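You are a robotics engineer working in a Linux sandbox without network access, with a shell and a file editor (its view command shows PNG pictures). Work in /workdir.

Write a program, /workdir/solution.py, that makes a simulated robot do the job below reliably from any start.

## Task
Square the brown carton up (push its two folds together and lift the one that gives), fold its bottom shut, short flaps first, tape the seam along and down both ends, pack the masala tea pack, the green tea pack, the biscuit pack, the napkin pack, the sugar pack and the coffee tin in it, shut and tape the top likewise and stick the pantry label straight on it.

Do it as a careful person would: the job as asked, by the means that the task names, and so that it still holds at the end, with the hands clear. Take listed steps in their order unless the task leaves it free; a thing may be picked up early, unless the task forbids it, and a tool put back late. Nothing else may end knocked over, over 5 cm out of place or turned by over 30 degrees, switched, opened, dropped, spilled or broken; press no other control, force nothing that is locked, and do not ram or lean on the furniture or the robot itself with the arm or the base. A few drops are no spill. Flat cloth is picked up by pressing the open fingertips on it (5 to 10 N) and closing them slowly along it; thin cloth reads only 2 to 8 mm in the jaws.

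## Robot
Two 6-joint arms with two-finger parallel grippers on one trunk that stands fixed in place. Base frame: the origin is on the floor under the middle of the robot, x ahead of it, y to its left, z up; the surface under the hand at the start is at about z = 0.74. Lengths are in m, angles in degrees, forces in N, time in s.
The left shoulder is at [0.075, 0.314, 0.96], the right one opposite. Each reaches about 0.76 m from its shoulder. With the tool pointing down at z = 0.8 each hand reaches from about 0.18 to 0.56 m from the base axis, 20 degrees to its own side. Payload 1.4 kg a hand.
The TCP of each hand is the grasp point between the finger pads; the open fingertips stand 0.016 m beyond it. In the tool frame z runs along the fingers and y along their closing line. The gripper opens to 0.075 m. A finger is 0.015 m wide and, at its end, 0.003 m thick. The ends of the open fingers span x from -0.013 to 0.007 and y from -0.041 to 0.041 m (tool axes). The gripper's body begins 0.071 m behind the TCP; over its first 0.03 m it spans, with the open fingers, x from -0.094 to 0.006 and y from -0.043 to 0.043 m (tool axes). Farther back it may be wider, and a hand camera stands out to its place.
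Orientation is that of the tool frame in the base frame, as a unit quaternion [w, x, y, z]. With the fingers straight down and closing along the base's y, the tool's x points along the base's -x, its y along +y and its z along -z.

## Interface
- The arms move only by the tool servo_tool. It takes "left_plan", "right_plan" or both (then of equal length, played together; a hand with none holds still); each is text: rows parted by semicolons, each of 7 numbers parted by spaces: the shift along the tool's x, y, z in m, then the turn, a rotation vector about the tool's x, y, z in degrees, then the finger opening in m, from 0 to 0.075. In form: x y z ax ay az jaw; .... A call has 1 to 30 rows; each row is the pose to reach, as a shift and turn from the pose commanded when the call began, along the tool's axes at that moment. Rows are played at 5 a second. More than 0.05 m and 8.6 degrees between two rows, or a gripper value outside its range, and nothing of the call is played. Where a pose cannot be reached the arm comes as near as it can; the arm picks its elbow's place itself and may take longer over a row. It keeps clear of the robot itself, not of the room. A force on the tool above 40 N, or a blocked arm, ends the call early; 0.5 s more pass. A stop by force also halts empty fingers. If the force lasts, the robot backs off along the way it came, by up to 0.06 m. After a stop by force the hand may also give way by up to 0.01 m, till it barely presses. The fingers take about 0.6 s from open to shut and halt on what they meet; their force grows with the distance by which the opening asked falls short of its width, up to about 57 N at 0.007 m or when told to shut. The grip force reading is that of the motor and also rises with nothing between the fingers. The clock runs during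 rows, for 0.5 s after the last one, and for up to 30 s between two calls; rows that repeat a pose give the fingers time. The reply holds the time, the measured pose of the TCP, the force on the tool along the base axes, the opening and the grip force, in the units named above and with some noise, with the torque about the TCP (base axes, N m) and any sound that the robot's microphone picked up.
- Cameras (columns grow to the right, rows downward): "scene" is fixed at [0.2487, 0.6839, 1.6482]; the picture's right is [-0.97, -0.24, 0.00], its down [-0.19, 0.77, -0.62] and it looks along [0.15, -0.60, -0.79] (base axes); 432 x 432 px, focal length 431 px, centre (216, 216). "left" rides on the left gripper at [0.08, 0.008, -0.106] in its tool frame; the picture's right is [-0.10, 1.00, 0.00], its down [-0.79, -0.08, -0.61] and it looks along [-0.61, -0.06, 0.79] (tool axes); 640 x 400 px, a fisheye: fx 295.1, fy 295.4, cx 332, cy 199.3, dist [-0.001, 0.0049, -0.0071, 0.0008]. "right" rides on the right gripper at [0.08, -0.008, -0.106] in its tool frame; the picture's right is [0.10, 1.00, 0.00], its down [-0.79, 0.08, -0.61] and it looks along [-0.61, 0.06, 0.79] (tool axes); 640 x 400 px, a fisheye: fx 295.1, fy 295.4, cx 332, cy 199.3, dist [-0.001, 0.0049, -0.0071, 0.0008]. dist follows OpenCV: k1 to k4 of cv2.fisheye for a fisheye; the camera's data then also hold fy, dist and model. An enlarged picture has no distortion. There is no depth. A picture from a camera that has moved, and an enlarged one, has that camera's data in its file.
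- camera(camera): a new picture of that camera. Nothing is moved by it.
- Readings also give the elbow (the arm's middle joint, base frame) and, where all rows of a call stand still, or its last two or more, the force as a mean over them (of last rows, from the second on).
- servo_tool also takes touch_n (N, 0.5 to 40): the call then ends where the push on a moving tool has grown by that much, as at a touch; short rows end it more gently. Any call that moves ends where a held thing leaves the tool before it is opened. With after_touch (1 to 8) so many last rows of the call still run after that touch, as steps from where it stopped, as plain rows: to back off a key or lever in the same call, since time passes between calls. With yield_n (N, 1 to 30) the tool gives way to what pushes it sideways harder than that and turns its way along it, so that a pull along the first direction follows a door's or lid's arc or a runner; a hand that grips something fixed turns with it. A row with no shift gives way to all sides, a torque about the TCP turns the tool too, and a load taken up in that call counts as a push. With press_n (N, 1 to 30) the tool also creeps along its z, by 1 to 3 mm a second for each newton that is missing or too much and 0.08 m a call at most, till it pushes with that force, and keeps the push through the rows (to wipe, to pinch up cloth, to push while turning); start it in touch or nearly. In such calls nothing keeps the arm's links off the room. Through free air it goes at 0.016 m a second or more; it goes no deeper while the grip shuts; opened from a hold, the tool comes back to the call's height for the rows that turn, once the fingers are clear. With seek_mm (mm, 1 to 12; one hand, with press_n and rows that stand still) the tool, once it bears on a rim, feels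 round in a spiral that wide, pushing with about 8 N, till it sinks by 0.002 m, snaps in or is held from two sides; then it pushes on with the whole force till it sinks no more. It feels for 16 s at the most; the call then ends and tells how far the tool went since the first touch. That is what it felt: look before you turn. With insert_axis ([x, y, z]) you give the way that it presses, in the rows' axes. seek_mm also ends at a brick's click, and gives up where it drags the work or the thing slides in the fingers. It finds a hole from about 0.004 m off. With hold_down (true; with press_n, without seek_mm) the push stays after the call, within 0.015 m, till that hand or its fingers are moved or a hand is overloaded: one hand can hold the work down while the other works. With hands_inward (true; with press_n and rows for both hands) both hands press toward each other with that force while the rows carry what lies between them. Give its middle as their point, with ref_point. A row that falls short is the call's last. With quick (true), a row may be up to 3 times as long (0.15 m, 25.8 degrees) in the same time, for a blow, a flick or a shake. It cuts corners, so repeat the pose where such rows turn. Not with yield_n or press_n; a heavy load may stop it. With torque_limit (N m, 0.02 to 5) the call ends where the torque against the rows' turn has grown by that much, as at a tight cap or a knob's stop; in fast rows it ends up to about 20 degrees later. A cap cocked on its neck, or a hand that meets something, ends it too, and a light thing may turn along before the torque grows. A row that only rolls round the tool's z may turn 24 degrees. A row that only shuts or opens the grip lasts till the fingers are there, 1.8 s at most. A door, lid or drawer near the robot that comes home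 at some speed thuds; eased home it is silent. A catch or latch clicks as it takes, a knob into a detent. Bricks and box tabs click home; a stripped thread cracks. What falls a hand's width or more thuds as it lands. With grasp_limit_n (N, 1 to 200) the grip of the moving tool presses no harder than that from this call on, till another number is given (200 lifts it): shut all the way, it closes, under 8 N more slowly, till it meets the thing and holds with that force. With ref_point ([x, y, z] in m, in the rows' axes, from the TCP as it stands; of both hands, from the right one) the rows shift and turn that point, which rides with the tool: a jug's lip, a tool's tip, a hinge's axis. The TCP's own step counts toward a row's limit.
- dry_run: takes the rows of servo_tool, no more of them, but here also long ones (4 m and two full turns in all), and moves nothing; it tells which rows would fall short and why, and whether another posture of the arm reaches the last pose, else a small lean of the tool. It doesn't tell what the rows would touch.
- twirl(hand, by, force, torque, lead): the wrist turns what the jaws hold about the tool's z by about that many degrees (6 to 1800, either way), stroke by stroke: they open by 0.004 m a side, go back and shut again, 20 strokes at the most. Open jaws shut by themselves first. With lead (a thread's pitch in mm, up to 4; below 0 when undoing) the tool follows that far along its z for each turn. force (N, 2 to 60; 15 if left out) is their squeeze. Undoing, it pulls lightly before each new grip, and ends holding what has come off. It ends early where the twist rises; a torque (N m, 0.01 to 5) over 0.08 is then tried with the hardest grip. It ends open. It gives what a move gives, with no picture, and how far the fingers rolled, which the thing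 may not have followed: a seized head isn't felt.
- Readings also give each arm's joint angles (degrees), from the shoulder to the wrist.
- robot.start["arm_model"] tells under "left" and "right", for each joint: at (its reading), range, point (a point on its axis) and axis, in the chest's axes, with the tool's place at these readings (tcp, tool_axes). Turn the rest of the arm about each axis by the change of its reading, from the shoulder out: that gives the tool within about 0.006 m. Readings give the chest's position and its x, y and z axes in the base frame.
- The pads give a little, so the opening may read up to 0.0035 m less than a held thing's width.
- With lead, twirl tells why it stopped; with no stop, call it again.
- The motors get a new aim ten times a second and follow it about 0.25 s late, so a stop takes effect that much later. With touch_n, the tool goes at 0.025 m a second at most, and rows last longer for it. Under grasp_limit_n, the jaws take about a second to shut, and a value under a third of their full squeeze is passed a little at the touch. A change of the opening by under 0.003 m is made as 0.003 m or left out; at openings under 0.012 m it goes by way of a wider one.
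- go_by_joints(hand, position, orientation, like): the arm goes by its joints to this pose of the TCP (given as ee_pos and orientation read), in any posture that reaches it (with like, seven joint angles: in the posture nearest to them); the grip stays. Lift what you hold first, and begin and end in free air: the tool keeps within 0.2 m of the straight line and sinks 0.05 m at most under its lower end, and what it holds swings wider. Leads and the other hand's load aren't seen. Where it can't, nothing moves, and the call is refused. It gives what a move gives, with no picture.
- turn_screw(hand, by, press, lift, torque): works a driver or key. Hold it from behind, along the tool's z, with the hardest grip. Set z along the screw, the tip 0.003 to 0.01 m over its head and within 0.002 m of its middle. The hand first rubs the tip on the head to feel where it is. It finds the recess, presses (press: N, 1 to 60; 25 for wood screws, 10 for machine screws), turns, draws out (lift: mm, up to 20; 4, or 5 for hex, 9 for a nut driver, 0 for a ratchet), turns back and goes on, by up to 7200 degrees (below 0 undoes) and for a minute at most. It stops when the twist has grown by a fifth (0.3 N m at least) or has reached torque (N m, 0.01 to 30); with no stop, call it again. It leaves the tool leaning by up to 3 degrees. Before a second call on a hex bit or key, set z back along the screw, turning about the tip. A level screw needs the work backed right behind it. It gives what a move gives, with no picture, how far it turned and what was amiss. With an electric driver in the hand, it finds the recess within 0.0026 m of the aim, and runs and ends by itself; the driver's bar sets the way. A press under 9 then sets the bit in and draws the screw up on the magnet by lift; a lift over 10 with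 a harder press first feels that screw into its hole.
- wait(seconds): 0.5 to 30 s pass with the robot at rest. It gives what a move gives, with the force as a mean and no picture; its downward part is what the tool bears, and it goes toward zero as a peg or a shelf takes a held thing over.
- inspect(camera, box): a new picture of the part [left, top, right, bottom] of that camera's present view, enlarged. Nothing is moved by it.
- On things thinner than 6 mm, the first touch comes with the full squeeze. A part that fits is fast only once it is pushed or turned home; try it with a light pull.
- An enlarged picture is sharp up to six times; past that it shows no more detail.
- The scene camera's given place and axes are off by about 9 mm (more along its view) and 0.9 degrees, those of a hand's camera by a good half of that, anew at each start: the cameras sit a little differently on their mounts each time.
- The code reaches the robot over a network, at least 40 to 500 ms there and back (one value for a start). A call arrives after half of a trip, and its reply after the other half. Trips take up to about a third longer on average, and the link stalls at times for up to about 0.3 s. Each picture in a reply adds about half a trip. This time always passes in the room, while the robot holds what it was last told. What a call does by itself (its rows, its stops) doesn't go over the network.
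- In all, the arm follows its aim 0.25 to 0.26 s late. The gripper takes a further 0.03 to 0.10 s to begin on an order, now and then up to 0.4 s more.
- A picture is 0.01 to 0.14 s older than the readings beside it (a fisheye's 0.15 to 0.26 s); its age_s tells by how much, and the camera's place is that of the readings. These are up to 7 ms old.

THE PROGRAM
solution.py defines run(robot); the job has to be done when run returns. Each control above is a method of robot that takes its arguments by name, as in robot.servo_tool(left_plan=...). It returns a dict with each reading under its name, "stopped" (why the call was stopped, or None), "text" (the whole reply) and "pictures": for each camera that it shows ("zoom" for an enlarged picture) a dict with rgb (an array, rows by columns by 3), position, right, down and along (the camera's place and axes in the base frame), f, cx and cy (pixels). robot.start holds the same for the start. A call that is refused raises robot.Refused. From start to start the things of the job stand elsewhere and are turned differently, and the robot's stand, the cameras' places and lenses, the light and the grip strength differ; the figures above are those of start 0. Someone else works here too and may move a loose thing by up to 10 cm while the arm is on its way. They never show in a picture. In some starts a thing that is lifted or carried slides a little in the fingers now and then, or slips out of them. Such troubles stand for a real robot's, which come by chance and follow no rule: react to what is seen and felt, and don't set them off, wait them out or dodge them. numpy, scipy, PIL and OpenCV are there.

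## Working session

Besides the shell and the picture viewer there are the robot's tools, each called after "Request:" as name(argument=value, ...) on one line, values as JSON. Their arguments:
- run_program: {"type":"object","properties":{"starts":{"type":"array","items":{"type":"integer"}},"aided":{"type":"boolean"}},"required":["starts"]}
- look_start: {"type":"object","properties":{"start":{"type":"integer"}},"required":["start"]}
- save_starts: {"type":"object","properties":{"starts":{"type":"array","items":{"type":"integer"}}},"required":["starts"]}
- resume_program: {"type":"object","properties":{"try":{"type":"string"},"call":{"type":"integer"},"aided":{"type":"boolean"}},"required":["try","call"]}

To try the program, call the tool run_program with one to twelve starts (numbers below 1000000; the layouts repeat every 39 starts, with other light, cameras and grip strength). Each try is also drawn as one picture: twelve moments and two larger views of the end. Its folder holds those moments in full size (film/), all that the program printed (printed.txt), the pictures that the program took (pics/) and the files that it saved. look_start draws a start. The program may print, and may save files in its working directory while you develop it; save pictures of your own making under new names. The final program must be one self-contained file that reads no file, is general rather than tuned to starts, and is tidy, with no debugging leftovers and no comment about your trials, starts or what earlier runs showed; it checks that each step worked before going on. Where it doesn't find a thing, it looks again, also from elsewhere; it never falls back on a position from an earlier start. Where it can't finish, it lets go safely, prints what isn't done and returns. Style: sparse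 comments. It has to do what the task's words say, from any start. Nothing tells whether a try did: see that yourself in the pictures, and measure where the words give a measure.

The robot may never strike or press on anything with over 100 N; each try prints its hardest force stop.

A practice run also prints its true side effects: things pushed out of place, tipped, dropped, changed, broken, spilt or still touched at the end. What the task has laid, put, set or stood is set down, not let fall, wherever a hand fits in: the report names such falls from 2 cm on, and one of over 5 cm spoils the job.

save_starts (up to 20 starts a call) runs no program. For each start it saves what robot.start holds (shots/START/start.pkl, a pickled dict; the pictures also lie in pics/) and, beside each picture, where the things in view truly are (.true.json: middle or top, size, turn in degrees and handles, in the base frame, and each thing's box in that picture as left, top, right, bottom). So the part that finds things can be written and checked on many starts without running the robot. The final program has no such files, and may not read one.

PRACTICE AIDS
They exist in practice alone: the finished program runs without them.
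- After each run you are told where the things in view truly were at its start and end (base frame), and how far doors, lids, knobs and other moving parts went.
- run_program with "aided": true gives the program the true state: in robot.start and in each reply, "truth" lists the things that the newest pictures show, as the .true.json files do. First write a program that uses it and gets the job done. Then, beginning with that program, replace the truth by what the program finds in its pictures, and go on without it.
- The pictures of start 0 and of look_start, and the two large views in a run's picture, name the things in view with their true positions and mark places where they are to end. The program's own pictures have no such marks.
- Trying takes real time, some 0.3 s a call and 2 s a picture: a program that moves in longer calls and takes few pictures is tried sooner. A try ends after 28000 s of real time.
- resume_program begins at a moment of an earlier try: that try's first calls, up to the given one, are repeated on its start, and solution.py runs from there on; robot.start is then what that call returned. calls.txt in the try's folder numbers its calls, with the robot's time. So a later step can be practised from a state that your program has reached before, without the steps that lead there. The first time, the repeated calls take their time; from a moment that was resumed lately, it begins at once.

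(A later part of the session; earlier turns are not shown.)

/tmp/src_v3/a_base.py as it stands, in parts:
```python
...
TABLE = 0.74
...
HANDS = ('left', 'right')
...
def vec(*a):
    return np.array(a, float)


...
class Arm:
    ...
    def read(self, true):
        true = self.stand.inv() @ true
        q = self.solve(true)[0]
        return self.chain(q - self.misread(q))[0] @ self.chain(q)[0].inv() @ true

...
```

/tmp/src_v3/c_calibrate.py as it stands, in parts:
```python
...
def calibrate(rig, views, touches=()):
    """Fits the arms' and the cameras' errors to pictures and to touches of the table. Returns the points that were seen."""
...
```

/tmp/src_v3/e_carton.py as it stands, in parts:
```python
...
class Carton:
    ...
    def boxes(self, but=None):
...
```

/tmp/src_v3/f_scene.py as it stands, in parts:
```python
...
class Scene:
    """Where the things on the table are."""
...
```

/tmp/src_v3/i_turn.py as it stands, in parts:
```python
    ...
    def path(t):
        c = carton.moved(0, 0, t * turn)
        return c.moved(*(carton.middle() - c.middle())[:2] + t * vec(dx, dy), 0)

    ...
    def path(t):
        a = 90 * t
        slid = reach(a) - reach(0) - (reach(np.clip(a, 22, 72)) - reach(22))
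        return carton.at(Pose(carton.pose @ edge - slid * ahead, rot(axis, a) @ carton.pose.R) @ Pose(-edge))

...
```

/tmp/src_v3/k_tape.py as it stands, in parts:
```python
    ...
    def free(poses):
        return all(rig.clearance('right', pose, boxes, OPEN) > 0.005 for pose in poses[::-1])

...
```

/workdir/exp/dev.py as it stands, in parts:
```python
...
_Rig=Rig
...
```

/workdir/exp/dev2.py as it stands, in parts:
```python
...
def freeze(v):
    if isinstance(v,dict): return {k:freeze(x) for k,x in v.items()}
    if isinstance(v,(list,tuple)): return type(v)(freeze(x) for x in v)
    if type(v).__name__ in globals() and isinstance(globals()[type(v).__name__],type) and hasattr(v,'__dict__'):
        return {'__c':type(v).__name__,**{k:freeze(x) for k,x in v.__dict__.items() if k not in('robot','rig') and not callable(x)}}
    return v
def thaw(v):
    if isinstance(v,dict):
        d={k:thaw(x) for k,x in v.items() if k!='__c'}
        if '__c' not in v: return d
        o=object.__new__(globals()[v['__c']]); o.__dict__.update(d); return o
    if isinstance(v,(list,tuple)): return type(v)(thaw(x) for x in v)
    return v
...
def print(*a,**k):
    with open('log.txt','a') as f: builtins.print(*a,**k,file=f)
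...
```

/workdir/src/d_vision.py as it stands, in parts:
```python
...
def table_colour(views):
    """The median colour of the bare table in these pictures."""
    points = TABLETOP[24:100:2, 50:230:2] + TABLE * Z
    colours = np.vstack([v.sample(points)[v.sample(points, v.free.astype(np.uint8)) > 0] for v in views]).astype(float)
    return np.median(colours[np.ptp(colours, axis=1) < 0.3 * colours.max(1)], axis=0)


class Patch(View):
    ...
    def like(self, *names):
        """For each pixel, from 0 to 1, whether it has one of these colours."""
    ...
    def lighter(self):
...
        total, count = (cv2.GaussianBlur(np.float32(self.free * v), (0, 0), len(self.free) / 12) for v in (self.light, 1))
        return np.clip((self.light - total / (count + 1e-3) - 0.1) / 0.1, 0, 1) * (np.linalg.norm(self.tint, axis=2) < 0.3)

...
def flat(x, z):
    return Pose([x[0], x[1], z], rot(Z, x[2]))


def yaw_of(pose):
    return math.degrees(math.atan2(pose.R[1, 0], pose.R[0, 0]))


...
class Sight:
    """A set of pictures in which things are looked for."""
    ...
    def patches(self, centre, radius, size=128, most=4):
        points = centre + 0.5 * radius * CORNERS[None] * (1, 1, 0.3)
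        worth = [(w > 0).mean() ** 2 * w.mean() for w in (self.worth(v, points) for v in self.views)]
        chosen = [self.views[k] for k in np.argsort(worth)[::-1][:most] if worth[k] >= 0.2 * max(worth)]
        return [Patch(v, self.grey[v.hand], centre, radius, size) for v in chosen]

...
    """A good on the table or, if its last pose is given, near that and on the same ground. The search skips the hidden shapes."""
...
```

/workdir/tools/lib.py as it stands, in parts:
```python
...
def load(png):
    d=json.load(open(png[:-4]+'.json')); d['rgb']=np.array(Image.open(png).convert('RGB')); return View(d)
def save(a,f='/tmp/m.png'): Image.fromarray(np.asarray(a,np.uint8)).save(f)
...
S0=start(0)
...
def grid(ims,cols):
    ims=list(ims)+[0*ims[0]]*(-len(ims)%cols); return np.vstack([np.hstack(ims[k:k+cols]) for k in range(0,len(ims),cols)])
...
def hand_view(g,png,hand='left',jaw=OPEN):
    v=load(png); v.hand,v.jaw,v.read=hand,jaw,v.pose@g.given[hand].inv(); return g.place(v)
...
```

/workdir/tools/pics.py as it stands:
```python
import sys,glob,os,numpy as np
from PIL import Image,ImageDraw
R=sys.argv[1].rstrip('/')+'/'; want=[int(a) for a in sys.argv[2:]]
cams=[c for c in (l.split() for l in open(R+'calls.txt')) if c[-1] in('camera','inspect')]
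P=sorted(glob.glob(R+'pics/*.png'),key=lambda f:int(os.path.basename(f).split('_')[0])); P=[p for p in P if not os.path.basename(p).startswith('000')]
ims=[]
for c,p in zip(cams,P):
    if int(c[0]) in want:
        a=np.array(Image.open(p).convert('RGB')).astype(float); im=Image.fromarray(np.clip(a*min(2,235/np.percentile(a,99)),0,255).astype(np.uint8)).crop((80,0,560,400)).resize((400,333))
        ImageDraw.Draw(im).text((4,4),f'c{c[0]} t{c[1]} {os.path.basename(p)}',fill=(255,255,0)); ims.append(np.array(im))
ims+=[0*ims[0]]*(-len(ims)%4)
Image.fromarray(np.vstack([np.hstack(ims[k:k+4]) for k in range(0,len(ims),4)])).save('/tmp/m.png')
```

```bash
cd /workdir; python3 tools/pics.py runs/128_start466 640 653 671 672 675 678 696 700 702 704 706 708 728 740 773 784; sed -n 1,330p src/d_vision.py
```

```text
# Colours are (log red/green, log blue/green) against the table's grey: two ends of a range and its width.
TINTS = {'grey': ((0.03, -0.04), (-0.04, 0.06), 0.07), 'card': ((0.2, -0.27), (0.32, -0.47), 0.08),
         'red': ((0.35, -0.14), (1.3, -0.12), 0.17), 'green': ((-0.2, -0.25), (-0.7, -0.55), 0.11),
         'orange': ((0.42, -0.58), (0.58, -1.2), 0.09), 'yellow': ((0.18, -0.62), (0.26, -1.4), 0.08),
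         'blue': ((-0.16, 0.22), (-0.6, 0.55), 0.1)}
CORNERS = np.array(list(itertools.product((-1, 1), repeat=3)), float)
TABLETOP = np.stack(np.meshgrid(np.arange(0.14, 0.92, 0.005), np.arange(-0.76, 0.56, 0.005), [0.0], indexing='ij'), -1)[:, :, 0]


def table_colour(views):
    """The median colour of the bare table in these pictures."""
    points = TABLETOP[24:100:2, 50:230:2] + TABLE * Z
    colours = np.vstack([v.sample(points)[v.sample(points, v.free.astype(np.uint8)) > 0] for v in views]).astype(float)
    return np.median(colours[np.ptp(colours, axis=1) < 0.3 * colours.max(1)], axis=0)


class Patch(View):
    """Part of a hand's picture, sorted by colour: round a point without distortion, or on given points."""

    def __init__(self, view, grey, centre=None, radius=None, size=128, points=None):
        if points is None:
            d = centre - view.pose.p
            R, spread = frame(d, x=view.pose.R[:, 0]), min(radius / math.sqrt(max(d @ d - radius ** 2, 1e-6)), 2.0)
            super().__init__(dict(rgb=view.rgb, position=view.pose.p, along=R[:, 2], right=R[:, 0], f=size / 2 / spread, cx=size / 2, cy=size / 2))
            points = view.pose.p + self.rays(np.stack(np.indices((size, size))[::-1], -1))
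        self.rgb = view.sample(points, cv2.GaussianBlur(view.rgb, (0, 0), 0.6))
        self.free = view.sample(points, view.free.astype(np.float32)) > 0.99
        logs = np.log((self.rgb + 6.0) / (grey + 6.0))
        self.tint = logs[..., ::2] - logs[..., 1:2]
        self.light = logs[..., 1]
        self.dark = np.clip((-0.75 - logs.max(2)) / 0.2 + 0.5, 0, 1)
        plain = self.free & (self.like('grey') > 0.5) & (self.dark < 0.5)
        self.light = self.light - (np.clip(np.median(self.light[plain]), -0.3, 0.2) if plain.sum() > 200 else 0)
        self.white = np.clip((self.light - 0.13) / 0.14, 0, 1) * (np.linalg.norm(self.tint, axis=2) < 0.3)
        self.cream = self.white * np.clip((self.tint[..., 0] - self.tint[..., 1] - 0.035) / 0.03, 0, 1) * np.clip((0.42 - self.light) / 0.1, 0, 1)
        self.table = self.like('grey') * (1 - self.white) * np.clip((self.light + 0.6) / 0.3, 0, 1)

    def like(self, *names):
        """For each pixel, from 0 to 1, whether it has one of these colours."""
        total = 0
        for name in names:
            a, b, width = map(np.array, TINTS[name])
            t = np.clip((self.tint - a) @ (b - a) / ((b - a) @ (b - a)), 0, 1)
            total = np.maximum(total, np.clip(1.5 - np.linalg.norm(self.tint - a - t[..., None] * (b - a), axis=2) / width, 0, 1))
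        return total

    def lighter(self):
        """For each pixel, from 0 to 1, whether it is colourless and lighter than what lies round it."""
        total, count = (cv2.GaussianBlur(np.float32(self.free * v), (0, 0), len(self.free) / 12) for v in (self.light, 1))
        return np.clip((self.light - total / (count + 1e-3) - 0.1) / 0.1, 0, 1) * (np.linalg.norm(self.tint, axis=2) < 0.3)

    def cover(self, parts, screen=None):
        """The pixels of these convex parts, but for those behind a flat screen that faces the camera."""
        mask = np.zeros(self.free.shape, np.uint8)
        hides = screen is not None and cross(screen[1] - screen[0], screen[2] - screen[0]) @ (self.pose.p - screen[0]) > 0
        for part, value in [(part, 1) for part in parts] + [(screen, 0)] * int(hides):
            cv2.fillConvexPoly(mask, cv2.convexHull(np.clip(self.project(part) * 16, -1e5, 1e5).astype(np.int32)), value, shift=4)
        return mask


def climb(score, x, step, finest=0.05):
    """Pattern search for the highest score."""
    x, step, best, size = np.array(x, float), np.array(step, float), score(x), 1.0
    random = np.random.default_rng(0)
    while size > finest:
        before = best
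        for d in np.vstack([np.eye(len(x)), random.normal(size=(len(x), len(x))) * 0.6]) * step * size:
            for sign in (1, -1):
                moved = False
                while (s := score(x + sign * d)) > best:
                    x, best, moved = x + sign * d, s, True
                if moved:
                    break
        size *= 0.5 if best <= before + 1e-4 * abs(before) else 0.9
    return x, best


class Fit:
    """Moves a shape of convex parts till it covers the most evidence (+1 for the thing, -1 against it, 0 unknown).
    With a doubt, only the first part minds evidence against it that is stronger than that."""

    def __init__(self, patches, evidence, shape, starts, step, prior=None, doubt=None, screen=lambda x: None):
        maps = [(evidence(p) * p.free).astype(np.float32) for p in patches]
        area = sum(p.cover(shape(starts[0])).sum() for p in patches) + 1.0
        layers = [(p, m, None) for p, m in zip(patches, maps)]
        if doubt:
            layers = [layer for p, m, _ in layers for layer in ((p, np.maximum(m, -doubt), None), (p, np.minimum(m + doubt, 0), 1))]

        def score(x):
            parts = shape(x)
            return sum(np.vdot(p.cover(parts[:n], screen(x)), m) for p, m, n in layers) / area - (prior(x) if prior else 0)

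        def mean(pairs):
            return sum(np.vdot(c, m) for c, m in pairs) / (sum(np.vdot(c, np.abs(m)) for c, m in pairs) + 30)

        starts = sorted(starts, key=score, reverse=True)[:3]
        rough = max((climb(score, x, step, 0.4) for x in starts), key=lambda r: r[1])[0]
        self.x = climb(score, rough, np.array(step) / 2, 0.07)[0]
        parts, hidden = shape(self.x), screen(self.x)
        rings = [cv2.dilate(c, np.ones((9, 9), np.uint8)) - cv2.dilate(c, np.ones((3, 3), np.uint8)) for c in (p.cover(parts, hidden) for p in patches)]
        self.inside = mean([(p.cover(parts[:n], hidden), m) for p, m, n in layers])
        self.quality = (self.inside - mean(list(zip(rings, maps)))) / 2


def flat(x, z):
    return Pose([x[0], x[1], z], rot(Z, x[2]))


def yaw_of(pose):
    return math.degrees(math.atan2(pose.R[1, 0], pose.R[0, 0]))


def box_of(pose, part):
    return pose @ Pose((part.max(0) + part.min(0)) / 2), np.ptp(part, axis=0) / 2


def drum(radius, low, high, centre=(0, 0)):
    return np.array([(centre[0] + radius * cosd(a), centre[1] + radius * sind(a), z) for a in range(0, 360, 20) for z in (low, high)])


def block(low, high):
    return (vec(*low) + high) / 2 + CORNERS * (vec(*high) - low) / 2


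class Sight:
    """A set of pictures in which things are looked for."""

    def __init__(self, rig, views):
        self.views, self.grey = views, rig.grey
        self.levels = {}

    def blank(self, parts):
        """Leaves out of the pictures what these convex shapes hide."""
        for view, part in itertools.product(self.views, parts):
            hull = cv2.convexHull(view.project(np.linspace(part[:, None], part[None], 5).reshape(-1, 3)).astype(np.int32))
            view.free = cv2.fillConvexPoly(view.free.astype(np.uint8), hull, 0) > 0

    def worth(self, view, points):
        d = view.pose.p - points
        far = np.linalg.norm(d, axis=-1)
        return view.sample(points, view.free.astype(np.float32)) * np.clip(d[..., 2] / far, 0.05, 1) / np.maximum(far, 0.25)

    def patches(self, centre, radius, size=128, most=4):
        points = centre + 0.5 * radius * CORNERS[None] * (1, 1, 0.3)
        worth = [(w > 0).mean() ** 2 * w.mean() for w in (self.worth(v, points) for v in self.views)]
        chosen = [self.views[k] for k in np.argsort(worth)[::-1][:most] if worth[k] >= 0.2 * max(worth)]
        return [Patch(v, self.grey[v.hand], centre, radius, size) for v in chosen]

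    def plan(self, z, measure):
        """A map of the table at this height with the mean, over the pictures, of what the measure gives."""
        if z not in self.levels:
            points = TABLETOP + z * Z
            self.levels[z] = [(Patch(v, self.grey[v.hand], points=points), self.worth(v, points) ** 2) for v in self.views]
        return sum(measure(p) * w for p, w in self.levels[z]) / (sum(w for _, w in self.levels[z]) + 0.3)


def peaks(plan, width, count=3, least=0.3):
    """The places of the strongest blobs of about this size."""
    plan = cv2.GaussianBlur(plan, (0, 0), width / 0.005) - 0.8 * cv2.GaussianBlur(plan, (0, 0), 2.5 * width / 0.005)
    found = []
    for _ in range(count):
        at = TABLETOP.reshape(-1, 3)[plan.argmax()]
        if found and plan.max() < least * found[0][1]:
            break
        found.append((at[:2], plan.max()))
        plan = plan * (np.linalg.norm(TABLETOP - at, axis=2) > 3 * width)
    return [at for at, _ in found]


def outside(boxes, margin=0.0):
    """The cells of the table's map that lie under none of these boxes."""
    taken = np.zeros(TABLETOP.shape[:2], np.uint8)
    for pose, half in boxes:
        cells = (pose @ (CORNERS * (half + margin)) - TABLETOP[0, 0])[:, 1::-1] / 0.005
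        cv2.fillConvexPoly(taken, cv2.convexHull(np.round(cells * 8).astype(np.int32)), 1, shift=3)
    return taken == 0


def search(sight, evidence, shape, places, yaws, z, radius, size=128, step=0.01, doubt=None, screen=None, spread=(0,)):
    """The best fit of a shape that rests on the table, from any of these places and turns."""
    fits = [Fit(sight.patches(vec(*at[:2], z), radius, size), evidence, lambda x: [flat(x, z) @ part for part in shape],
                [vec(*at[:2], 0) + x for x in itertools.product(spread, spread, yaws)], (step, step, 10), None, doubt,
                lambda x: None if screen is None else flat(x, z) @ screen) for at in places]
    best = max(fits, key=lambda f: f.quality)
    return flat(best.x, z), best.quality


TIN = 'coffee tin'
GOODS = {'masala tea pack': ('red', vec(0.085, 0.046, 0.040)), 'green tea pack': ('green', vec(0.085, 0.046, 0.040)),
         'biscuit pack': ('orange', vec(0.090, 0.040, 0.030)), TIN: ('yellow', vec(0.050, 0.050, 0.041)),
         'sugar pack': ('blue', vec(0.062, 0.042, 0.034)), 'napkin pack': ('blue', vec(0.088, 0.050, 0.026))}
LABEL_HEIGHT, ROLLER = 0.815, vec(0.1045, -0.058, 0)
GUN = [drum(0.053, -0.024, 0.024), block((-0.19, -0.039, -0.015), (-0.062, -0.015, 0.015))]
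GUN_HEAD = block((0.04, -0.072, -0.029), (0.118, 0, 0.027))
GUN_PLATE = np.array([(*p, -0.027) for p in ((-0.076, -0.042), (-0.076, 0.017), (0.026, 0.019), (0.104, -0.047), (0.098, -0.059))])
GUN_TAPE = [GUN[0], drum(0.012, -0.024, 0.024, ROLLER), np.array([(*p, z) for p in ((0.047, 0.025), (0.094, -0.064)) for z in (-0.024, 0.024)])]
# The gun rests on its side plate, on its face, on roll and handle, or on roller and handle.
GUN_RESTS = [np.eye(3), rot(X, 180), rot(Y, -20.7) @ rot(X, -90), rot(Y, -6) @ rot(X, 90)]
SHEET_TOP = 0.011
SHEET = [block((-0.1355, -0.2965, 0), (0.1355, 0.1265, SHEET_TOP))]
LABEL, FEEDER = block((-0.057, -0.038, 0), (0.057, 0.038, 0)), block((-0.034, -0.059, -0.075), (0.086, 0.059, 0))


def find_good(sight, name, taken=(), near=None, on_end=False, hidden=()):
    """A good on the table or, if its last pose is given, near that and on the same ground. The search skips the hidden shapes."""
    colour, size = GOODS[name][0], np.roll(GOODS[name][1], -on_end)
    pale = name not in (TIN, 'biscuit pack')
    z = size[2] / 2 + (TABLE if near is None else near.p[2] - GOODS[name][1][2] / 2)
    body = drum(size[0] / 2, -size[2] / 2, size[2] / 2) if name == TIN else CORNERS * size / 2

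    def evidence(p, shaded):
        own, table = np.maximum(p.like(colour), pale * (p.white - p.cream)), p.table
        if shaded:  # the hand's shadow may lie across a white top
            own = np.maximum(own, p.lighter() - p.cream)
            table = np.maximum(table * (1 - p.lighter()), 0.5 * p.like('grey') * (1 - own))
        return cv2.morphologyEx(own - table - p.cream - p.like('card') * (0.3 if colour == 'red' else 1), cv2.MORPH_CLOSE, np.ones((5, 5)))

    def fit(at, yaws=range(0, 180, 20), detail=(0.085, 96, 0.008), shaded=False):
        pose, quality = search(sight, lambda p: evidence(p, shaded), [body[1::2], body], [at], yaws, z, *detail, 0.1)
        if colour == 'blue':
            white = sum(np.vdot(p.cover([pose @ body[1::2]]) * p.free, p.white - p.like('blue')) for p in sight.patches(pose.p, 0.085, 64))
            quality *= 1 if (white > 0) == (name == 'napkin pack') else 0.75
        return pose, quality

    if near is not None:
        found = fit(near.p, yaw_of(near) + vec(-30, -15, 0, 15, 30), (0.08, 128, 0.006), name == 'napkin pack' and len(sight.views) == 1)
        if found[1] > 0.78:
            return found
    sight.blank(hidden)
    plan = sight.plan(round(z, 2) + 0.01, lambda p: p.like(colour)) * outside(taken, 0.008)
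    if name == 'napkin pack':
        plan = sight.plan(round(z, 2) + 0.01, lambda p: p.white - p.cream) * np.minimum(cv2.GaussianBlur(plan, (0, 0), 4), 0.05) * outside(taken, 0.015)
    plan = plan * (1 if near is None else np.linalg.norm(TABLETOP[..., :2] - near.p[:2], axis=2) < 0.15)
    for places in (peaks(plan, 0.015), peaks(plan, 0.015, 8, 0.1)):
        found = max(map(fit, places), key=lambda f: f[1])
        if found[1] > 0.6:
            break
    return found


def gun_colours(p):
    return p.like('red', 'orange') - p.table - 0.4 * p.like('card')


def grounded(place, R):
    """The gun with these axes, touching the table, with its roll over this place."""
    return Pose([*place[:2], TABLE - (np.vstack(GUN + [GUN_HEAD]) @ R[2]).min()], R)


def find_gun(sight, taken=(), near=None, fallen=False):
    def fit(R, shape, places, yaws, *detail, **more):
        parts, z = [part @ R.T for part in shape], grounded(0 * Z, R).p[2]
        pose, quality = search(sight, gun_colours, parts, places, yaws, z, *detail, screen=GUN_PLATE @ R.T, **more)
        return Pose(pose.p, pose.R @ R), quality

    if near is not None:
        return fit(rot(Z, -yaw_of(near)) @ near.R, GUN, [near.p], yaw_of(near) + vec(-20, -10, 0, 10, 20), 0.2, 256, 0.008)
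    red, orange = (sight.plan(TABLE + 0.05, lambda p: p.like(colour)) for colour in ('red', 'orange'))
    free = outside(taken) * (TABLETOP[..., 1] < -0.1)
    if fallen:
        places = peaks((orange + 0.5 * red) * free, 0.035, 3, 0.4)
        return max((fit(R, GUN + GUN_TAPE[1:], places, range(0, 360, 15), 0.22, 192, spread=0.02 * np.arange(-2, 3)) for R in GUN_RESTS), key=lambda f: f[1])
    return fit(GUN_RESTS[0], GUN, peaks(red * cv2.GaussianBlur(orange, (0, 0), 7) * free, 0.025, 2), range(0, 360, 10), 0.22, 192)


def find_edge(sight):
    """The x of the table's near edge, where the picture turns lighter all along a line."""
    def step(p):
        return np.clip((np.roll(p.light, -2, 0) - np.roll(p.light, 2, 0)) / 0.15, 0, 1) * np.roll(p.like('grey'), -2, 0)

    rise = sight.plan(TABLE, step)[2:38, 60:230].mean(1)
    return TABLETOP[2 + rise.argmax(), 0, 0]


def find_sheet(sight, near=None):
    centre = peaks(sight.plan(TABLE + 0.005, lambda p: p.like('card')), 0.08, 1)[0] if near is None else near @ (-0.085 * Y)
    yaws = range(-80, 91, 10) if near is None else yaw_of(near) + vec(-20, -10, 0, 10, 20)
    pose, quality = search(sight, lambda p: 2 * p.like('card') - 1 + p.dark, [SHEET[0] + 0.085 * Y], [centre], yaws, TABLE, 0.3, 256)
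    return pose @ Pose(0.085 * Y), quality


def find_label(sight, near=None):
    if near is None:
        dark = cv2.GaussianBlur(sight.plan(LABEL_HEIGHT, lambda p: p.dark), (0, 0), 9)
        plan = sight.plan(LABEL_HEIGHT, lambda p: p.white) * dark * (TABLETOP[..., 0] > 0.4) * (TABLETOP[..., 1] < 0)
    places = peaks(plan, 0.025, 2) if near is None else [near]
    return search(sight, lambda p: 2 * np.clip(p.light / 0.3 + 0.5, 0, 1) - 1, [LABEL], places, range(-80, 91, 10), LABEL_HEIGHT, 0.085, 128, 0.008)
```

View /tmp/m.png

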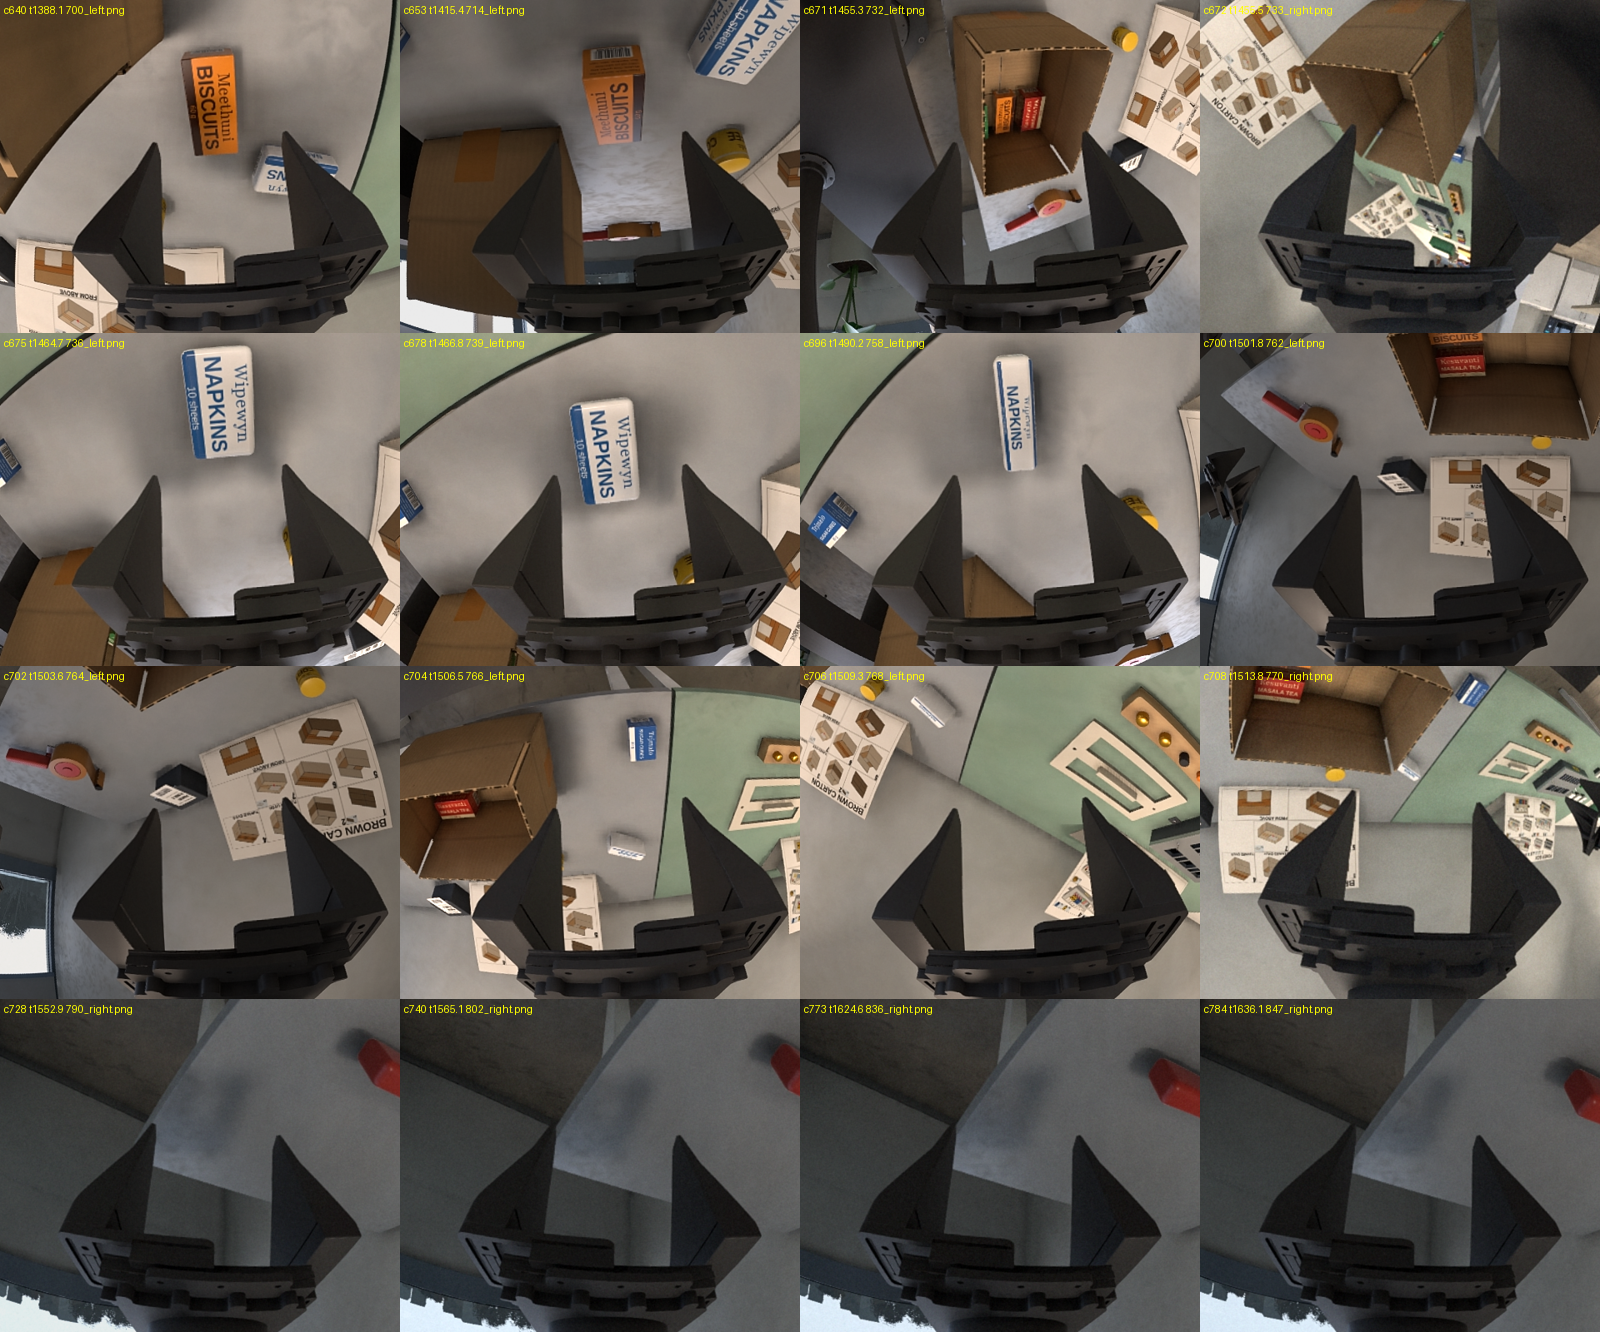

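```bash
cd /workdir; cat tools/lib.py; cat tools/t_real.py; sed -n 673,697p runs/128_start466/calls.txt; grep -n "def touch" -A32 src/b_motion.py; ls tools; ls -t /tmp/*.py | head
```

```text
import glob,json,sys,pickle,os
from PIL import Image
src=''.join(open(f).read() for f in sorted(glob.glob('/workdir/src/*.py')))+open('/workdir/exp/dev.py').read()+open('/workdir/exp/dev2.py').read()
exec(compile(src,'lib','exec'))
def load(png):
    d=json.load(open(png[:-4]+'.json')); d['rgb']=np.array(Image.open(png).convert('RGB')); return View(d)
def save(a,f='/tmp/m.png'): Image.fromarray(np.asarray(a,np.uint8)).save(f)
def lastrun(): return sorted(glob.glob('/workdir/runs/*'))[-1]
def truths(s):
    T={}
    for c in ['scene','right','left']:
        for t in json.load(open(f'/workdir/shots/{s}/pics/000_{c}.true.json'))['things']: T[t['name']]=t
    return T
def start(s): return pickle.load(open(f'/workdir/shots/{s}/start.pkl','rb'))
S0=start(0)
ARM={h:Arm(S0['arm_model'][h],np.array(S0['chest position'])) for h in HANDS}
ITEMS=['masala tea pack','green tea pack','biscuit pack','napkin pack','sugar pack','coffee tin']
def carton0(s):
    T=truths(s)
    if 'brown carton' in T: c=T['brown carton']; return Pose([*c['centre'][:2],TABLE],rot(Z,c['yaw']+90))
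    for n,off in (('left wall',(0,.04)),('back wall',(0,-.17))):
        t=T.get('brown carton '+n)
        if t:
            R=rot(Z,math.degrees(math.atan2(-t['axis'][1],-t['axis'][0]))); return Pose(vec(*t['centre'][:2],TABLE)-R@vec(*off,0),R)
def surveyed(run):
    """offline rig, calibrated views, seen points, truth"""
    S,pics,T=pickle.load(open(f'/workdir/runs/{run}/survey.pkl','rb'))
    class Rb: start=S
    g=_Rig(Rb); views=[]
    for h,p,jaw in pics[:14]:
        v=View(p); v.hand,v.jaw,v.read=h,jaw,v.pose@g.given[h].inv(); views.append(g.place(v))
    f=f'/workdir/runs/{run}/calib.pkl'
    if os.path.exists(f):
        z,m,pts=pickle.load(open(f,'rb'))
        for h in HANDS: g.arm[h].zero=z[h]; g.mount[h]=Pose(*m[h])
        for v in views: g.place(v)
    else:
        pts=calibrate(g,views); pickle.dump(({h:g.arm[h].zero for h in HANDS},{h:(g.mount[h].p,g.mount[h].R) for h in HANDS},pts),open(f,'wb'))
    return g,views,pts,T
def boxlines(im,v,P,half,col=(255,0,255),k=1):
    c=np.array(list(itertools.product((-1,1),repeat=3)))*half
    for i,j in itertools.combinations(range(8),2):
        if (c[i]!=c[j]).sum()==1: cv2.polylines(im,[np.round((v.project(P@np.linspace(c[i],c[j],8))+.5)*k*8-4).astype(np.int32)],False,col,1,cv2.LINE_AA,3)
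def grid(ims,cols):
    ims=list(ims)+[0*ims[0]]*(-len(ims)%cols); return np.vstack([np.hstack(ims[k:k+cols]) for k in range(0,len(ims),cols)])
import builtins; print=builtins.print
np.set_printoptions(suppress=True,linewidth=200,precision=3)
BaseRig=_Rig
def stocked(run):
    """offline rig, calibrated views, points, truth from either kind of survey"""
    f=f'/workdir/runs/{run}/stocked.pkl'
    if os.path.exists(f): return thaw(pickle.load(open(f,'rb')))
    if os.path.exists(f'/workdir/runs/{run}/stock.pkl'):
        g,views,touches,T=thaw(pickle.load(open(f'/workdir/runs/{run}/stock.pkl','rb'))); pts=calibrate(g,views,touches)
    else:
        g,views,pts,T=surveyed(run); g.grey={h:table_colour([v for v in views if v.hand==h]) for h in HANDS}
    pickle.dump(freeze((g,views,pts,T)),open(f,'wb')); return g,views,pts,T
def hand_view(g,png,hand='left',jaw=OPEN):
    v=load(png); v.hand,v.jaw,v.read=hand,jaw,v.pose@g.given[hand].inv(); return g.place(v)
def rig_at(run,tag):
    c,n,(g,S)=thaw(pickle.load(open(f'/workdir/runs/{run}/mark_{tag}.pkl','rb'))); return g,S
import sys; sys.path.insert(0,'/workdir/tools')
from t_rand import *
import t_clear
def real(job):
    run,seed=job; rng=np.random.default_rng(seed); log.clear(); t0=time.time()
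    try: G,S=rig_at(run,'stock')
    except Exception as e: return f'{run} unreadable',None
    S.__dict__.setdefault('found',None)
    try:
        if seed:
            for n,P in S.goods.items(): S.goods[n]=Pose(P.p+rng.normal(size=3)*(.002,.002,0),rot(Z,rng.normal()*2)@P.R)
            shift(S,rng)
        make_room(g,S); log.append('||'); S.sheet=None; S.carton=Carton(S.stowage.shifted(.103*Z),shut=True)
        lib.pack(g,S)
    except Failed as e: log.append('FAIL '+str(e))
    bad='FAIL' in log[-1]
    return f'{run} {seed} {time.time()-t0:.0f}s '+' '.join(log if len(log)<26 else log[:18]+['...']+log[-7:]).replace(' >','>'),(draw(S) if bad else None)
if __name__=='__main__':
    import multiprocessing as mp
    runs={}
    for f in sorted(glob.glob('/workdir/runs/*/mark_stock.pkl')):
        r=f.split('/')[-2]; runs[int(r.split('start')[1])%39]=r
    seeds=list(map(int,sys.argv[1].split(',')))
    jobs=[(r,s) for r in (sys.argv[2:] or runs.values()) for s in seeds]
    bad=[]
    with mp.Pool(2) as p:
        for r,i in p.imap(real,jobs):
            print(r,flush=True)
            if i is not None: bad.append(i)
    if bad: save(grid(bad,3),'/tmp/r.png')
673 1460.1 s servo_tool
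674 1464.6 s servo_tool
675 1464.7 s camera
676 1465.9 s servo_tool
677 1466.7 s servo_tool
678 1466.8 s camera
679 1468.1 s servo_tool
680 1469.1 s servo_tool
681 1469.9 s servo_tool
682 1471.1 s servo_tool
683 1472.1 s servo_tool
684 1472.9 s servo_tool
685 1473.7 s servo_tool
686 1479.0 s servo_tool
687 1480.4 s servo_tool
688 1481.6 s servo_tool
689 1482.8 s servo_tool
690 1483.6 s servo_tool
691 1484.4 s servo_tool
692 1485.6 s servo_tool
693 1487.4 s servo_tool
694 1488.8 s servo_tool
695 1490.1 s servo_tool
696 1490.2 s camera
697 1496.6 s servo_tool
213:    def touch(self, hand, direction, reach, step=0.005):
214-        """Steps along a direction till the hand no longer follows. False if nothing was met."""
215-        start, stuck = self.cmd[hand], 0.0
216-        for k in range(1, round(reach / step) + 1):
217-            before = self.pose(hand).p
218-            self.move(**{hand: start.shifted(k * step * direction)}, speed=0.05)
219-            went = (self.pose(hand).p - before) @ direction
220-            stuck = stuck + step - went if went < 0.5 * step else 0.0
221-            if self.ended or stuck > 0.0065 and k > 2:
222-                return True
223-        return False
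224-
225-    def look(self, hand):
226-        view = View(self.robot.camera(camera=hand)['pictures'][hand])
227-        view.hand, view.jaw, view.read = hand, self.width(hand), view.pose @ self.given[hand].inv()
228-        return self.place(view)
229-
230-    def place(self, view):
231-        """Gives a hand's picture the true pose of its camera and a mask of what the gripper leaves free."""
232-        mount = self.mount[view.hand]
233-        view.pose = self.arm[view.hand].true(view.read) @ mount
234-        rows, columns = np.indices(view.rgb.shape[:2])
235-        hidden = (np.hypot(columns - view.c[0], rows - view.c[1]) > 308).astype(np.uint8)
236-        fingers = finger_points(view.jaw)
237-        body = [(x, y, z) for x in (-0.098, 0.008) for y in np.linspace(-0.05, 0.05, 5) for z in (-0.068, -0.085, -0.16)]
238-        for part in [np.vstack([fingers[s * fingers[:, 1] > 0], (0.008, s * (view.jaw / 2 + 0.032), -0.058)]) for s in (1, -1)] + [body]:
239-            cv2.fillConvexPoly(hidden, cv2.convexHull(np.round(view.project(part, mount)).astype(np.int32)), 1)
240-        view.free = cv2.dilate(hidden, np.ones((7, 7), np.uint8)) == 0
241-        return view
anchor.py
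ba.py
cview.py
design.py
ed.py
ends.py
fitk.py
fitk2.py
guns.pkl
last.sh
layouts.py
lib.py
lint.py
log.sh
mont.py
out.sh
pics.py
seam.py
t_clear.py
t_close.py
t_find.py
t_flap.py
t_goods.py
t_grip.py
t_gunall.py
t_gunfind.py
t_gunset.py
t_in.py
t_label.py
t_lost.py
t_nap.py
t_nap2.py
t_pack.py
t_rand.py
t_real.py
t_recover.py
t_route.py
t_slot.py
t_slot2.py
t_slot3.py
t_stock.py
t_strip.py
t_tail.py
vtest.py
zooms.py
/tmp/t.py
/tmp/e.py
/tmp/dbg.py
/tmp/t3.py
/tmp/t2.py
/tmp/tf30.1.py
/tmp/tf50.1.py
/tmp/d_vision_old.py
/tmp/t6.py
/tmp/t5.py
```

```bash
cd /workdir; cat /tmp/t.py; echo ------; cat /tmp/t3.py; echo -----; cat tools/t_lost.py | head -50; ls runs/128_start466/pics | head -40 | tr '\n' ' '; grep -n "^SURVEY" -A4 src/*.py; grep -n "def survey" -A16 src/c_calibrate.py
```

```text
exec(open('/workdir/tools/lib.py').read())
g,S=rig_at('095_start18','stock')
S.square,S.bench,S.stowage=plan_stations(S); S.goods={}; S.sheet=None; print(S.bench,S.label,S.low,S.high)
C=Carton(flat((S.bench.p[0]+.01,S.bench.p[1]+.005,4),TABLE+.103),shut=True); C.flaps={s:90 for s in C.flaps}
for x,y in ((0,0),(0,.04),(0,.07),(0,.1),(0,.13),(0,.16),(0,.2),(.04,.1),(.04,.13)):
    c=C.moved(x,y,0); sc,way,side=plan_label(g,S,c); b=S.boxes('label','carton')
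    P=[label_pinch(S.label,way,*st) for st in ((-0.095, 0.015), (PINCH, 0), PEELING[-1])]
    print(x,y,round(sc),way,side,'take',[(round(g.arm['right'].margin(p)),round(ease(g,'right',p,b+c.boxes(),shape=hand_shape(.04))),round(ease(g,'right',p,b,shape=hand_shape(.04)))) for p in P],'lay',[round(ease(g,'right',laying(label_place(c,side),way,s),b)) for s in (4,55)], 'dab',round(g.arm['left'].margin(*[dab(g,label_place(c,side),a) for a in (-.05,.08)])))
------
exec(open('/workdir/tools/t_gunfind.py').read().split("if __name__")[0])
g,S=rig_at('104_start45','half')
for tip in (80,-80):
  for x,y in ((.3,-.35),(.38,-.35),(.46,-.35),(.3,-.5),(.38,-.5),(.46,-.5)):
    row=''
    for yaw in range(-180,180,15):
        G=grounded((x,y),rot(Z,yaw)@GUN_RESTS[1]); path=gun_path(G,G,tip); n=0
        for grip,last in gun_grips(G):
            if angle(grip.R,last.R)>1: continue
            L=path[-1]@last
            n+=all(g.clearance('right',p,[],OPEN)>.005 for p in [L.shifted(-.085*L.R[:,2])]+hand_path(path,grip,last)[4:][::-1])
        row+=str(min(n,9)) if n else '.'
    print(tip,x,y,row)
print([ (np.round(b[0].p,2),np.round(b[1],2)) for b in S.fixed],S.low,S.bench.p)
-----
exec(open('/workdir/tools/lib.py').read())
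run,markrun,name=sys.argv[1:4]
g,S=rig_at(markrun,'upright')
fs=sorted(glob.glob(f'runs/{run}/pics/*_left.png')+glob.glob(f'runs/{run}/pics/*_right.png'))[-17:]
vs=[hand_view(g,f,'left' if 'left' in f else 'right') for f in fs]; print([f[-13:-4] for f in fs])
ims=[]
for sub in (vs[1:9],vs[9:]):
    s=Sight(g,sub); z=.76; s.blank(S.carton.outline())
    print(find_good(s,name,S.boxes(name,'carton')))
    rgb=np.dstack([s.plan(z,lambda p:p.rgb[...,k]) for k in range(3)])
    e=np.dstack([s.plan(z,f)*255 for f in (lambda p:p.cream,lambda p:p.white,lambda p:p.like('blue'))])*outside(S.boxes(name,'carton'),.015)[...,None]
    ims+=[cv2.resize(a[::-1,::-1][20:,:150].astype(np.uint8),None,fx=2,fy=2) for a in (rgb,e)]
p=Patch(vs[0],g.grey['left'],S.goods[name].p,.1,272); print(find_good(Sight(g,vs[:1]),name,(),S.goods[name]))
save(grid(ims+[np.pad(a.astype(np.uint8),((0,0),(0,28),(0,0))) for a in (p.rgb,np.dstack([p.cream,p.white,p.like('blue')])*255)],4))
000_left.json 000_left.png 000_right.json 000_right.png 000_scene.json 000_scene.png 005_left.json 005_left.png 008_left.json 008_left.png 010_left.json 010_left.png 013_left.json 013_left.png 015_left.json 015_left.png 018_left.json 018_left.png 020_left.json 020_left.png 023_right.json 023_right.png 025_right.json 025_right.png 027_right.json 027_right.png 030_right.json 030_right.png 032_right.json 032_right.png 035_right.json 035_right.png 037_right.json 037_right.png 040_left.json 040_left.png 052_left.json 052_left.png 065_left.json 065_left.png src/c_calibrate.py:3:SURVEY = [(0.24, -0.01, 1.08, -15, 30, -45), (0.25, -0.04, 1.11, -45, 30, -30), (0.40, -0.02, 1.08, -30, 30, 0),
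src/c_calibrate.py-4-          (0.37, 0.12, 0.90, -30, 60, 45), (0.23, 0.24, 1.02, 15, 10, 15), (0.24, 0.43, 1.09, 0, 30, 30),
src/c_calibrate.py-5-          (0.31, 0.46, 1.01, -15, 40, -45)]
src/c_calibrate.py-6-UNKNOWN = [(Pose([0.5, 0, 0.75]), vec(0.4, 0.9, 0.07)), (Pose([0.86, 0, 0.9]), vec(0.32, 0.9, 0.13))]
src/c_calibrate.py-7-
139:def survey(rig):
140-    """Each hand takes pictures of the table from a round of postures and ends at its own side."""
141-    views = []
142-    for hand in HANDS:
143-        rig.travel(hand, sided(hand, *SURVEY[-1]), UNKNOWN, jaw=OPEN)
144-    for hand in HANDS:
145-        for posture in SURVEY:
146-            rig.travel(hand, sided(hand, *posture), UNKNOWN)
147-            views.append(rig.look(hand))
148-    return views
```

```bash
cd /workdir; cat > tools/finalrun.py <<'E'
exec(open('/workdir/tools/lib.py').read())
def final_rig(run):
    """offline rig and first scene of a final-build run"""
    f=f'/tmp/rig_{run}.pkl'
    if os.path.exists(f): return thaw(pickle.load(open(f,'rb')))
    class Rb: start=S0
    g=_Rig(Rb)
    P=run_pics(run)
    for h in HANDS:
        d=json.load(open(f'/workdir/runs/{run}/pics/000_{h}.json'))
    views=[hand_view(g,p,'left' if 'left' in p else 'right') for c,p in P[:14]]
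    pts=calibrate(g,views); g.grey={h:table_colour([v for v in views if v.hand==h]) for h in HANDS}; g.lens={v.hand:v for v in views}
    S=Scene(g,views,pts); pickle.dump(freeze((g,S)),open(f,'wb')); return g,S
def run_pics(run):
    R=f'/workdir/runs/{run}/'
    cams=[c for c in (l.split() for l in open(R+'calls.txt')) if c[-1] in('camera','inspect')]
    P=sorted(glob.glob(R+'pics/*.png'),key=lambda f:int(os.path.basename(f).split('_')[0])); P=[p for p in P if not os.path.basename(p).startswith('000')]
    return [(int(c[0]),p) for c,p in zip(cams,P)]
def views_at(g,run,lo,hi): return [hand_view(g,p,'left' if 'left' in os.path.basename(p) else 'right') for c,p in run_pics(run) if lo<=c<=hi]
E
cat > /tmp/t.py <<'E'
exec(open('/workdir/tools/finalrun.py').read())
run='128_start466'; g,S=final_rig(run)
for n,p in S.goods.items(): print(n,p.p,round(yaw_of(p)))
N='napkin pack'
S.sheet=None
for n in ('masala tea pack','green tea pack','biscuit pack'): del S.goods[n]
S.goods['sugar pack']=flat((.314,.292,0),.757)
old=flat((.577,.256,-118),TABLE+.013)
for c in (675,678,696):
    print(c,[(p.p,round(yaw_of(p)),round(q,2)) for p,q in [find_good(Sight(g,views_at(g,run,c,c)),N,S.boxes(N),old)]])
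for lo,hi in ((700,714),(716,728),(744,759),(761,773)):
    vs=views_at(g,run,lo,hi)
    for e in (False,True):
        p,q=find_good(Sight(g,vs),N,S.boxes(N),on_end=e); print(lo,len(vs),e,p.p,round(yaw_of(p)),round(q,2))
E
time python3 /tmp/t.py
```

```text
masala tea pack [0.43  0.238 0.76 ] 145
green tea pack [0.314 0.191 0.76 ] 136
biscuit pack [ 0.606 -0.088  0.755] 98
coffee tin [0.615 0.058 0.76 ] -3
sugar pack [ 0.602 -0.296  0.757] 74
napkin pack [0.573 0.233 0.753] 74
675 [(array([0.581, 0.24 , 0.753]), 74, np.float32(0.73))]
678 [(array([0.583, 0.242, 0.753]), -110, np.float32(0.8))]
696 [(array([0.584, 0.243, 0.753]), 70, np.float32(0.54))]
700 8 False [ 0.767 -0.406  0.753] -7 0.32
700 8 True [ 0.73  -0.356  0.784] -159 0.56
716 7 False [ 0.243 -0.711  0.753] 110 0.47
716 7 True [ 0.258 -0.573  0.784] 155 0.63
744 8 False [ 0.744 -0.386  0.753] 104 0.25
744 8 True [0.311 0.281 0.784] 176 0.52
761 7 False [ 0.188 -0.74   0.753] 135 0.31
761 7 True [ 0.264 -0.617  0.784] 163 0.47
real	0m10.556s
user	0m12.081s
sys	0m0.433s
```

```bash
cd /workdir; cat > /tmp/t.py <<'E'
exec(open('/workdir/tools/finalrun.py').read())
run='128_start466'; g,S=final_rig(run)
c=vec(.578,.242,.765); ims=[]
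for lo,hi in ((696,696),(700,714),(716,728)):
    s=Sight(g,views_at(g,run,lo,hi))
    for p in s.patches(c,.085,200):
        ims+=[p.rgb.astype(np.uint8),(np.dstack([p.cream,p.white,p.like('blue')])*255*p.free[...,None]).astype(np.uint8),(np.dstack([p.table,p.lighter(),p.like('blue')])*255*p.free[...,None]).astype(np.uint8)]
print(len(ims)//3)
save(grid(ims,6))
E
python3 /tmp/t.py
```

```text
8
```

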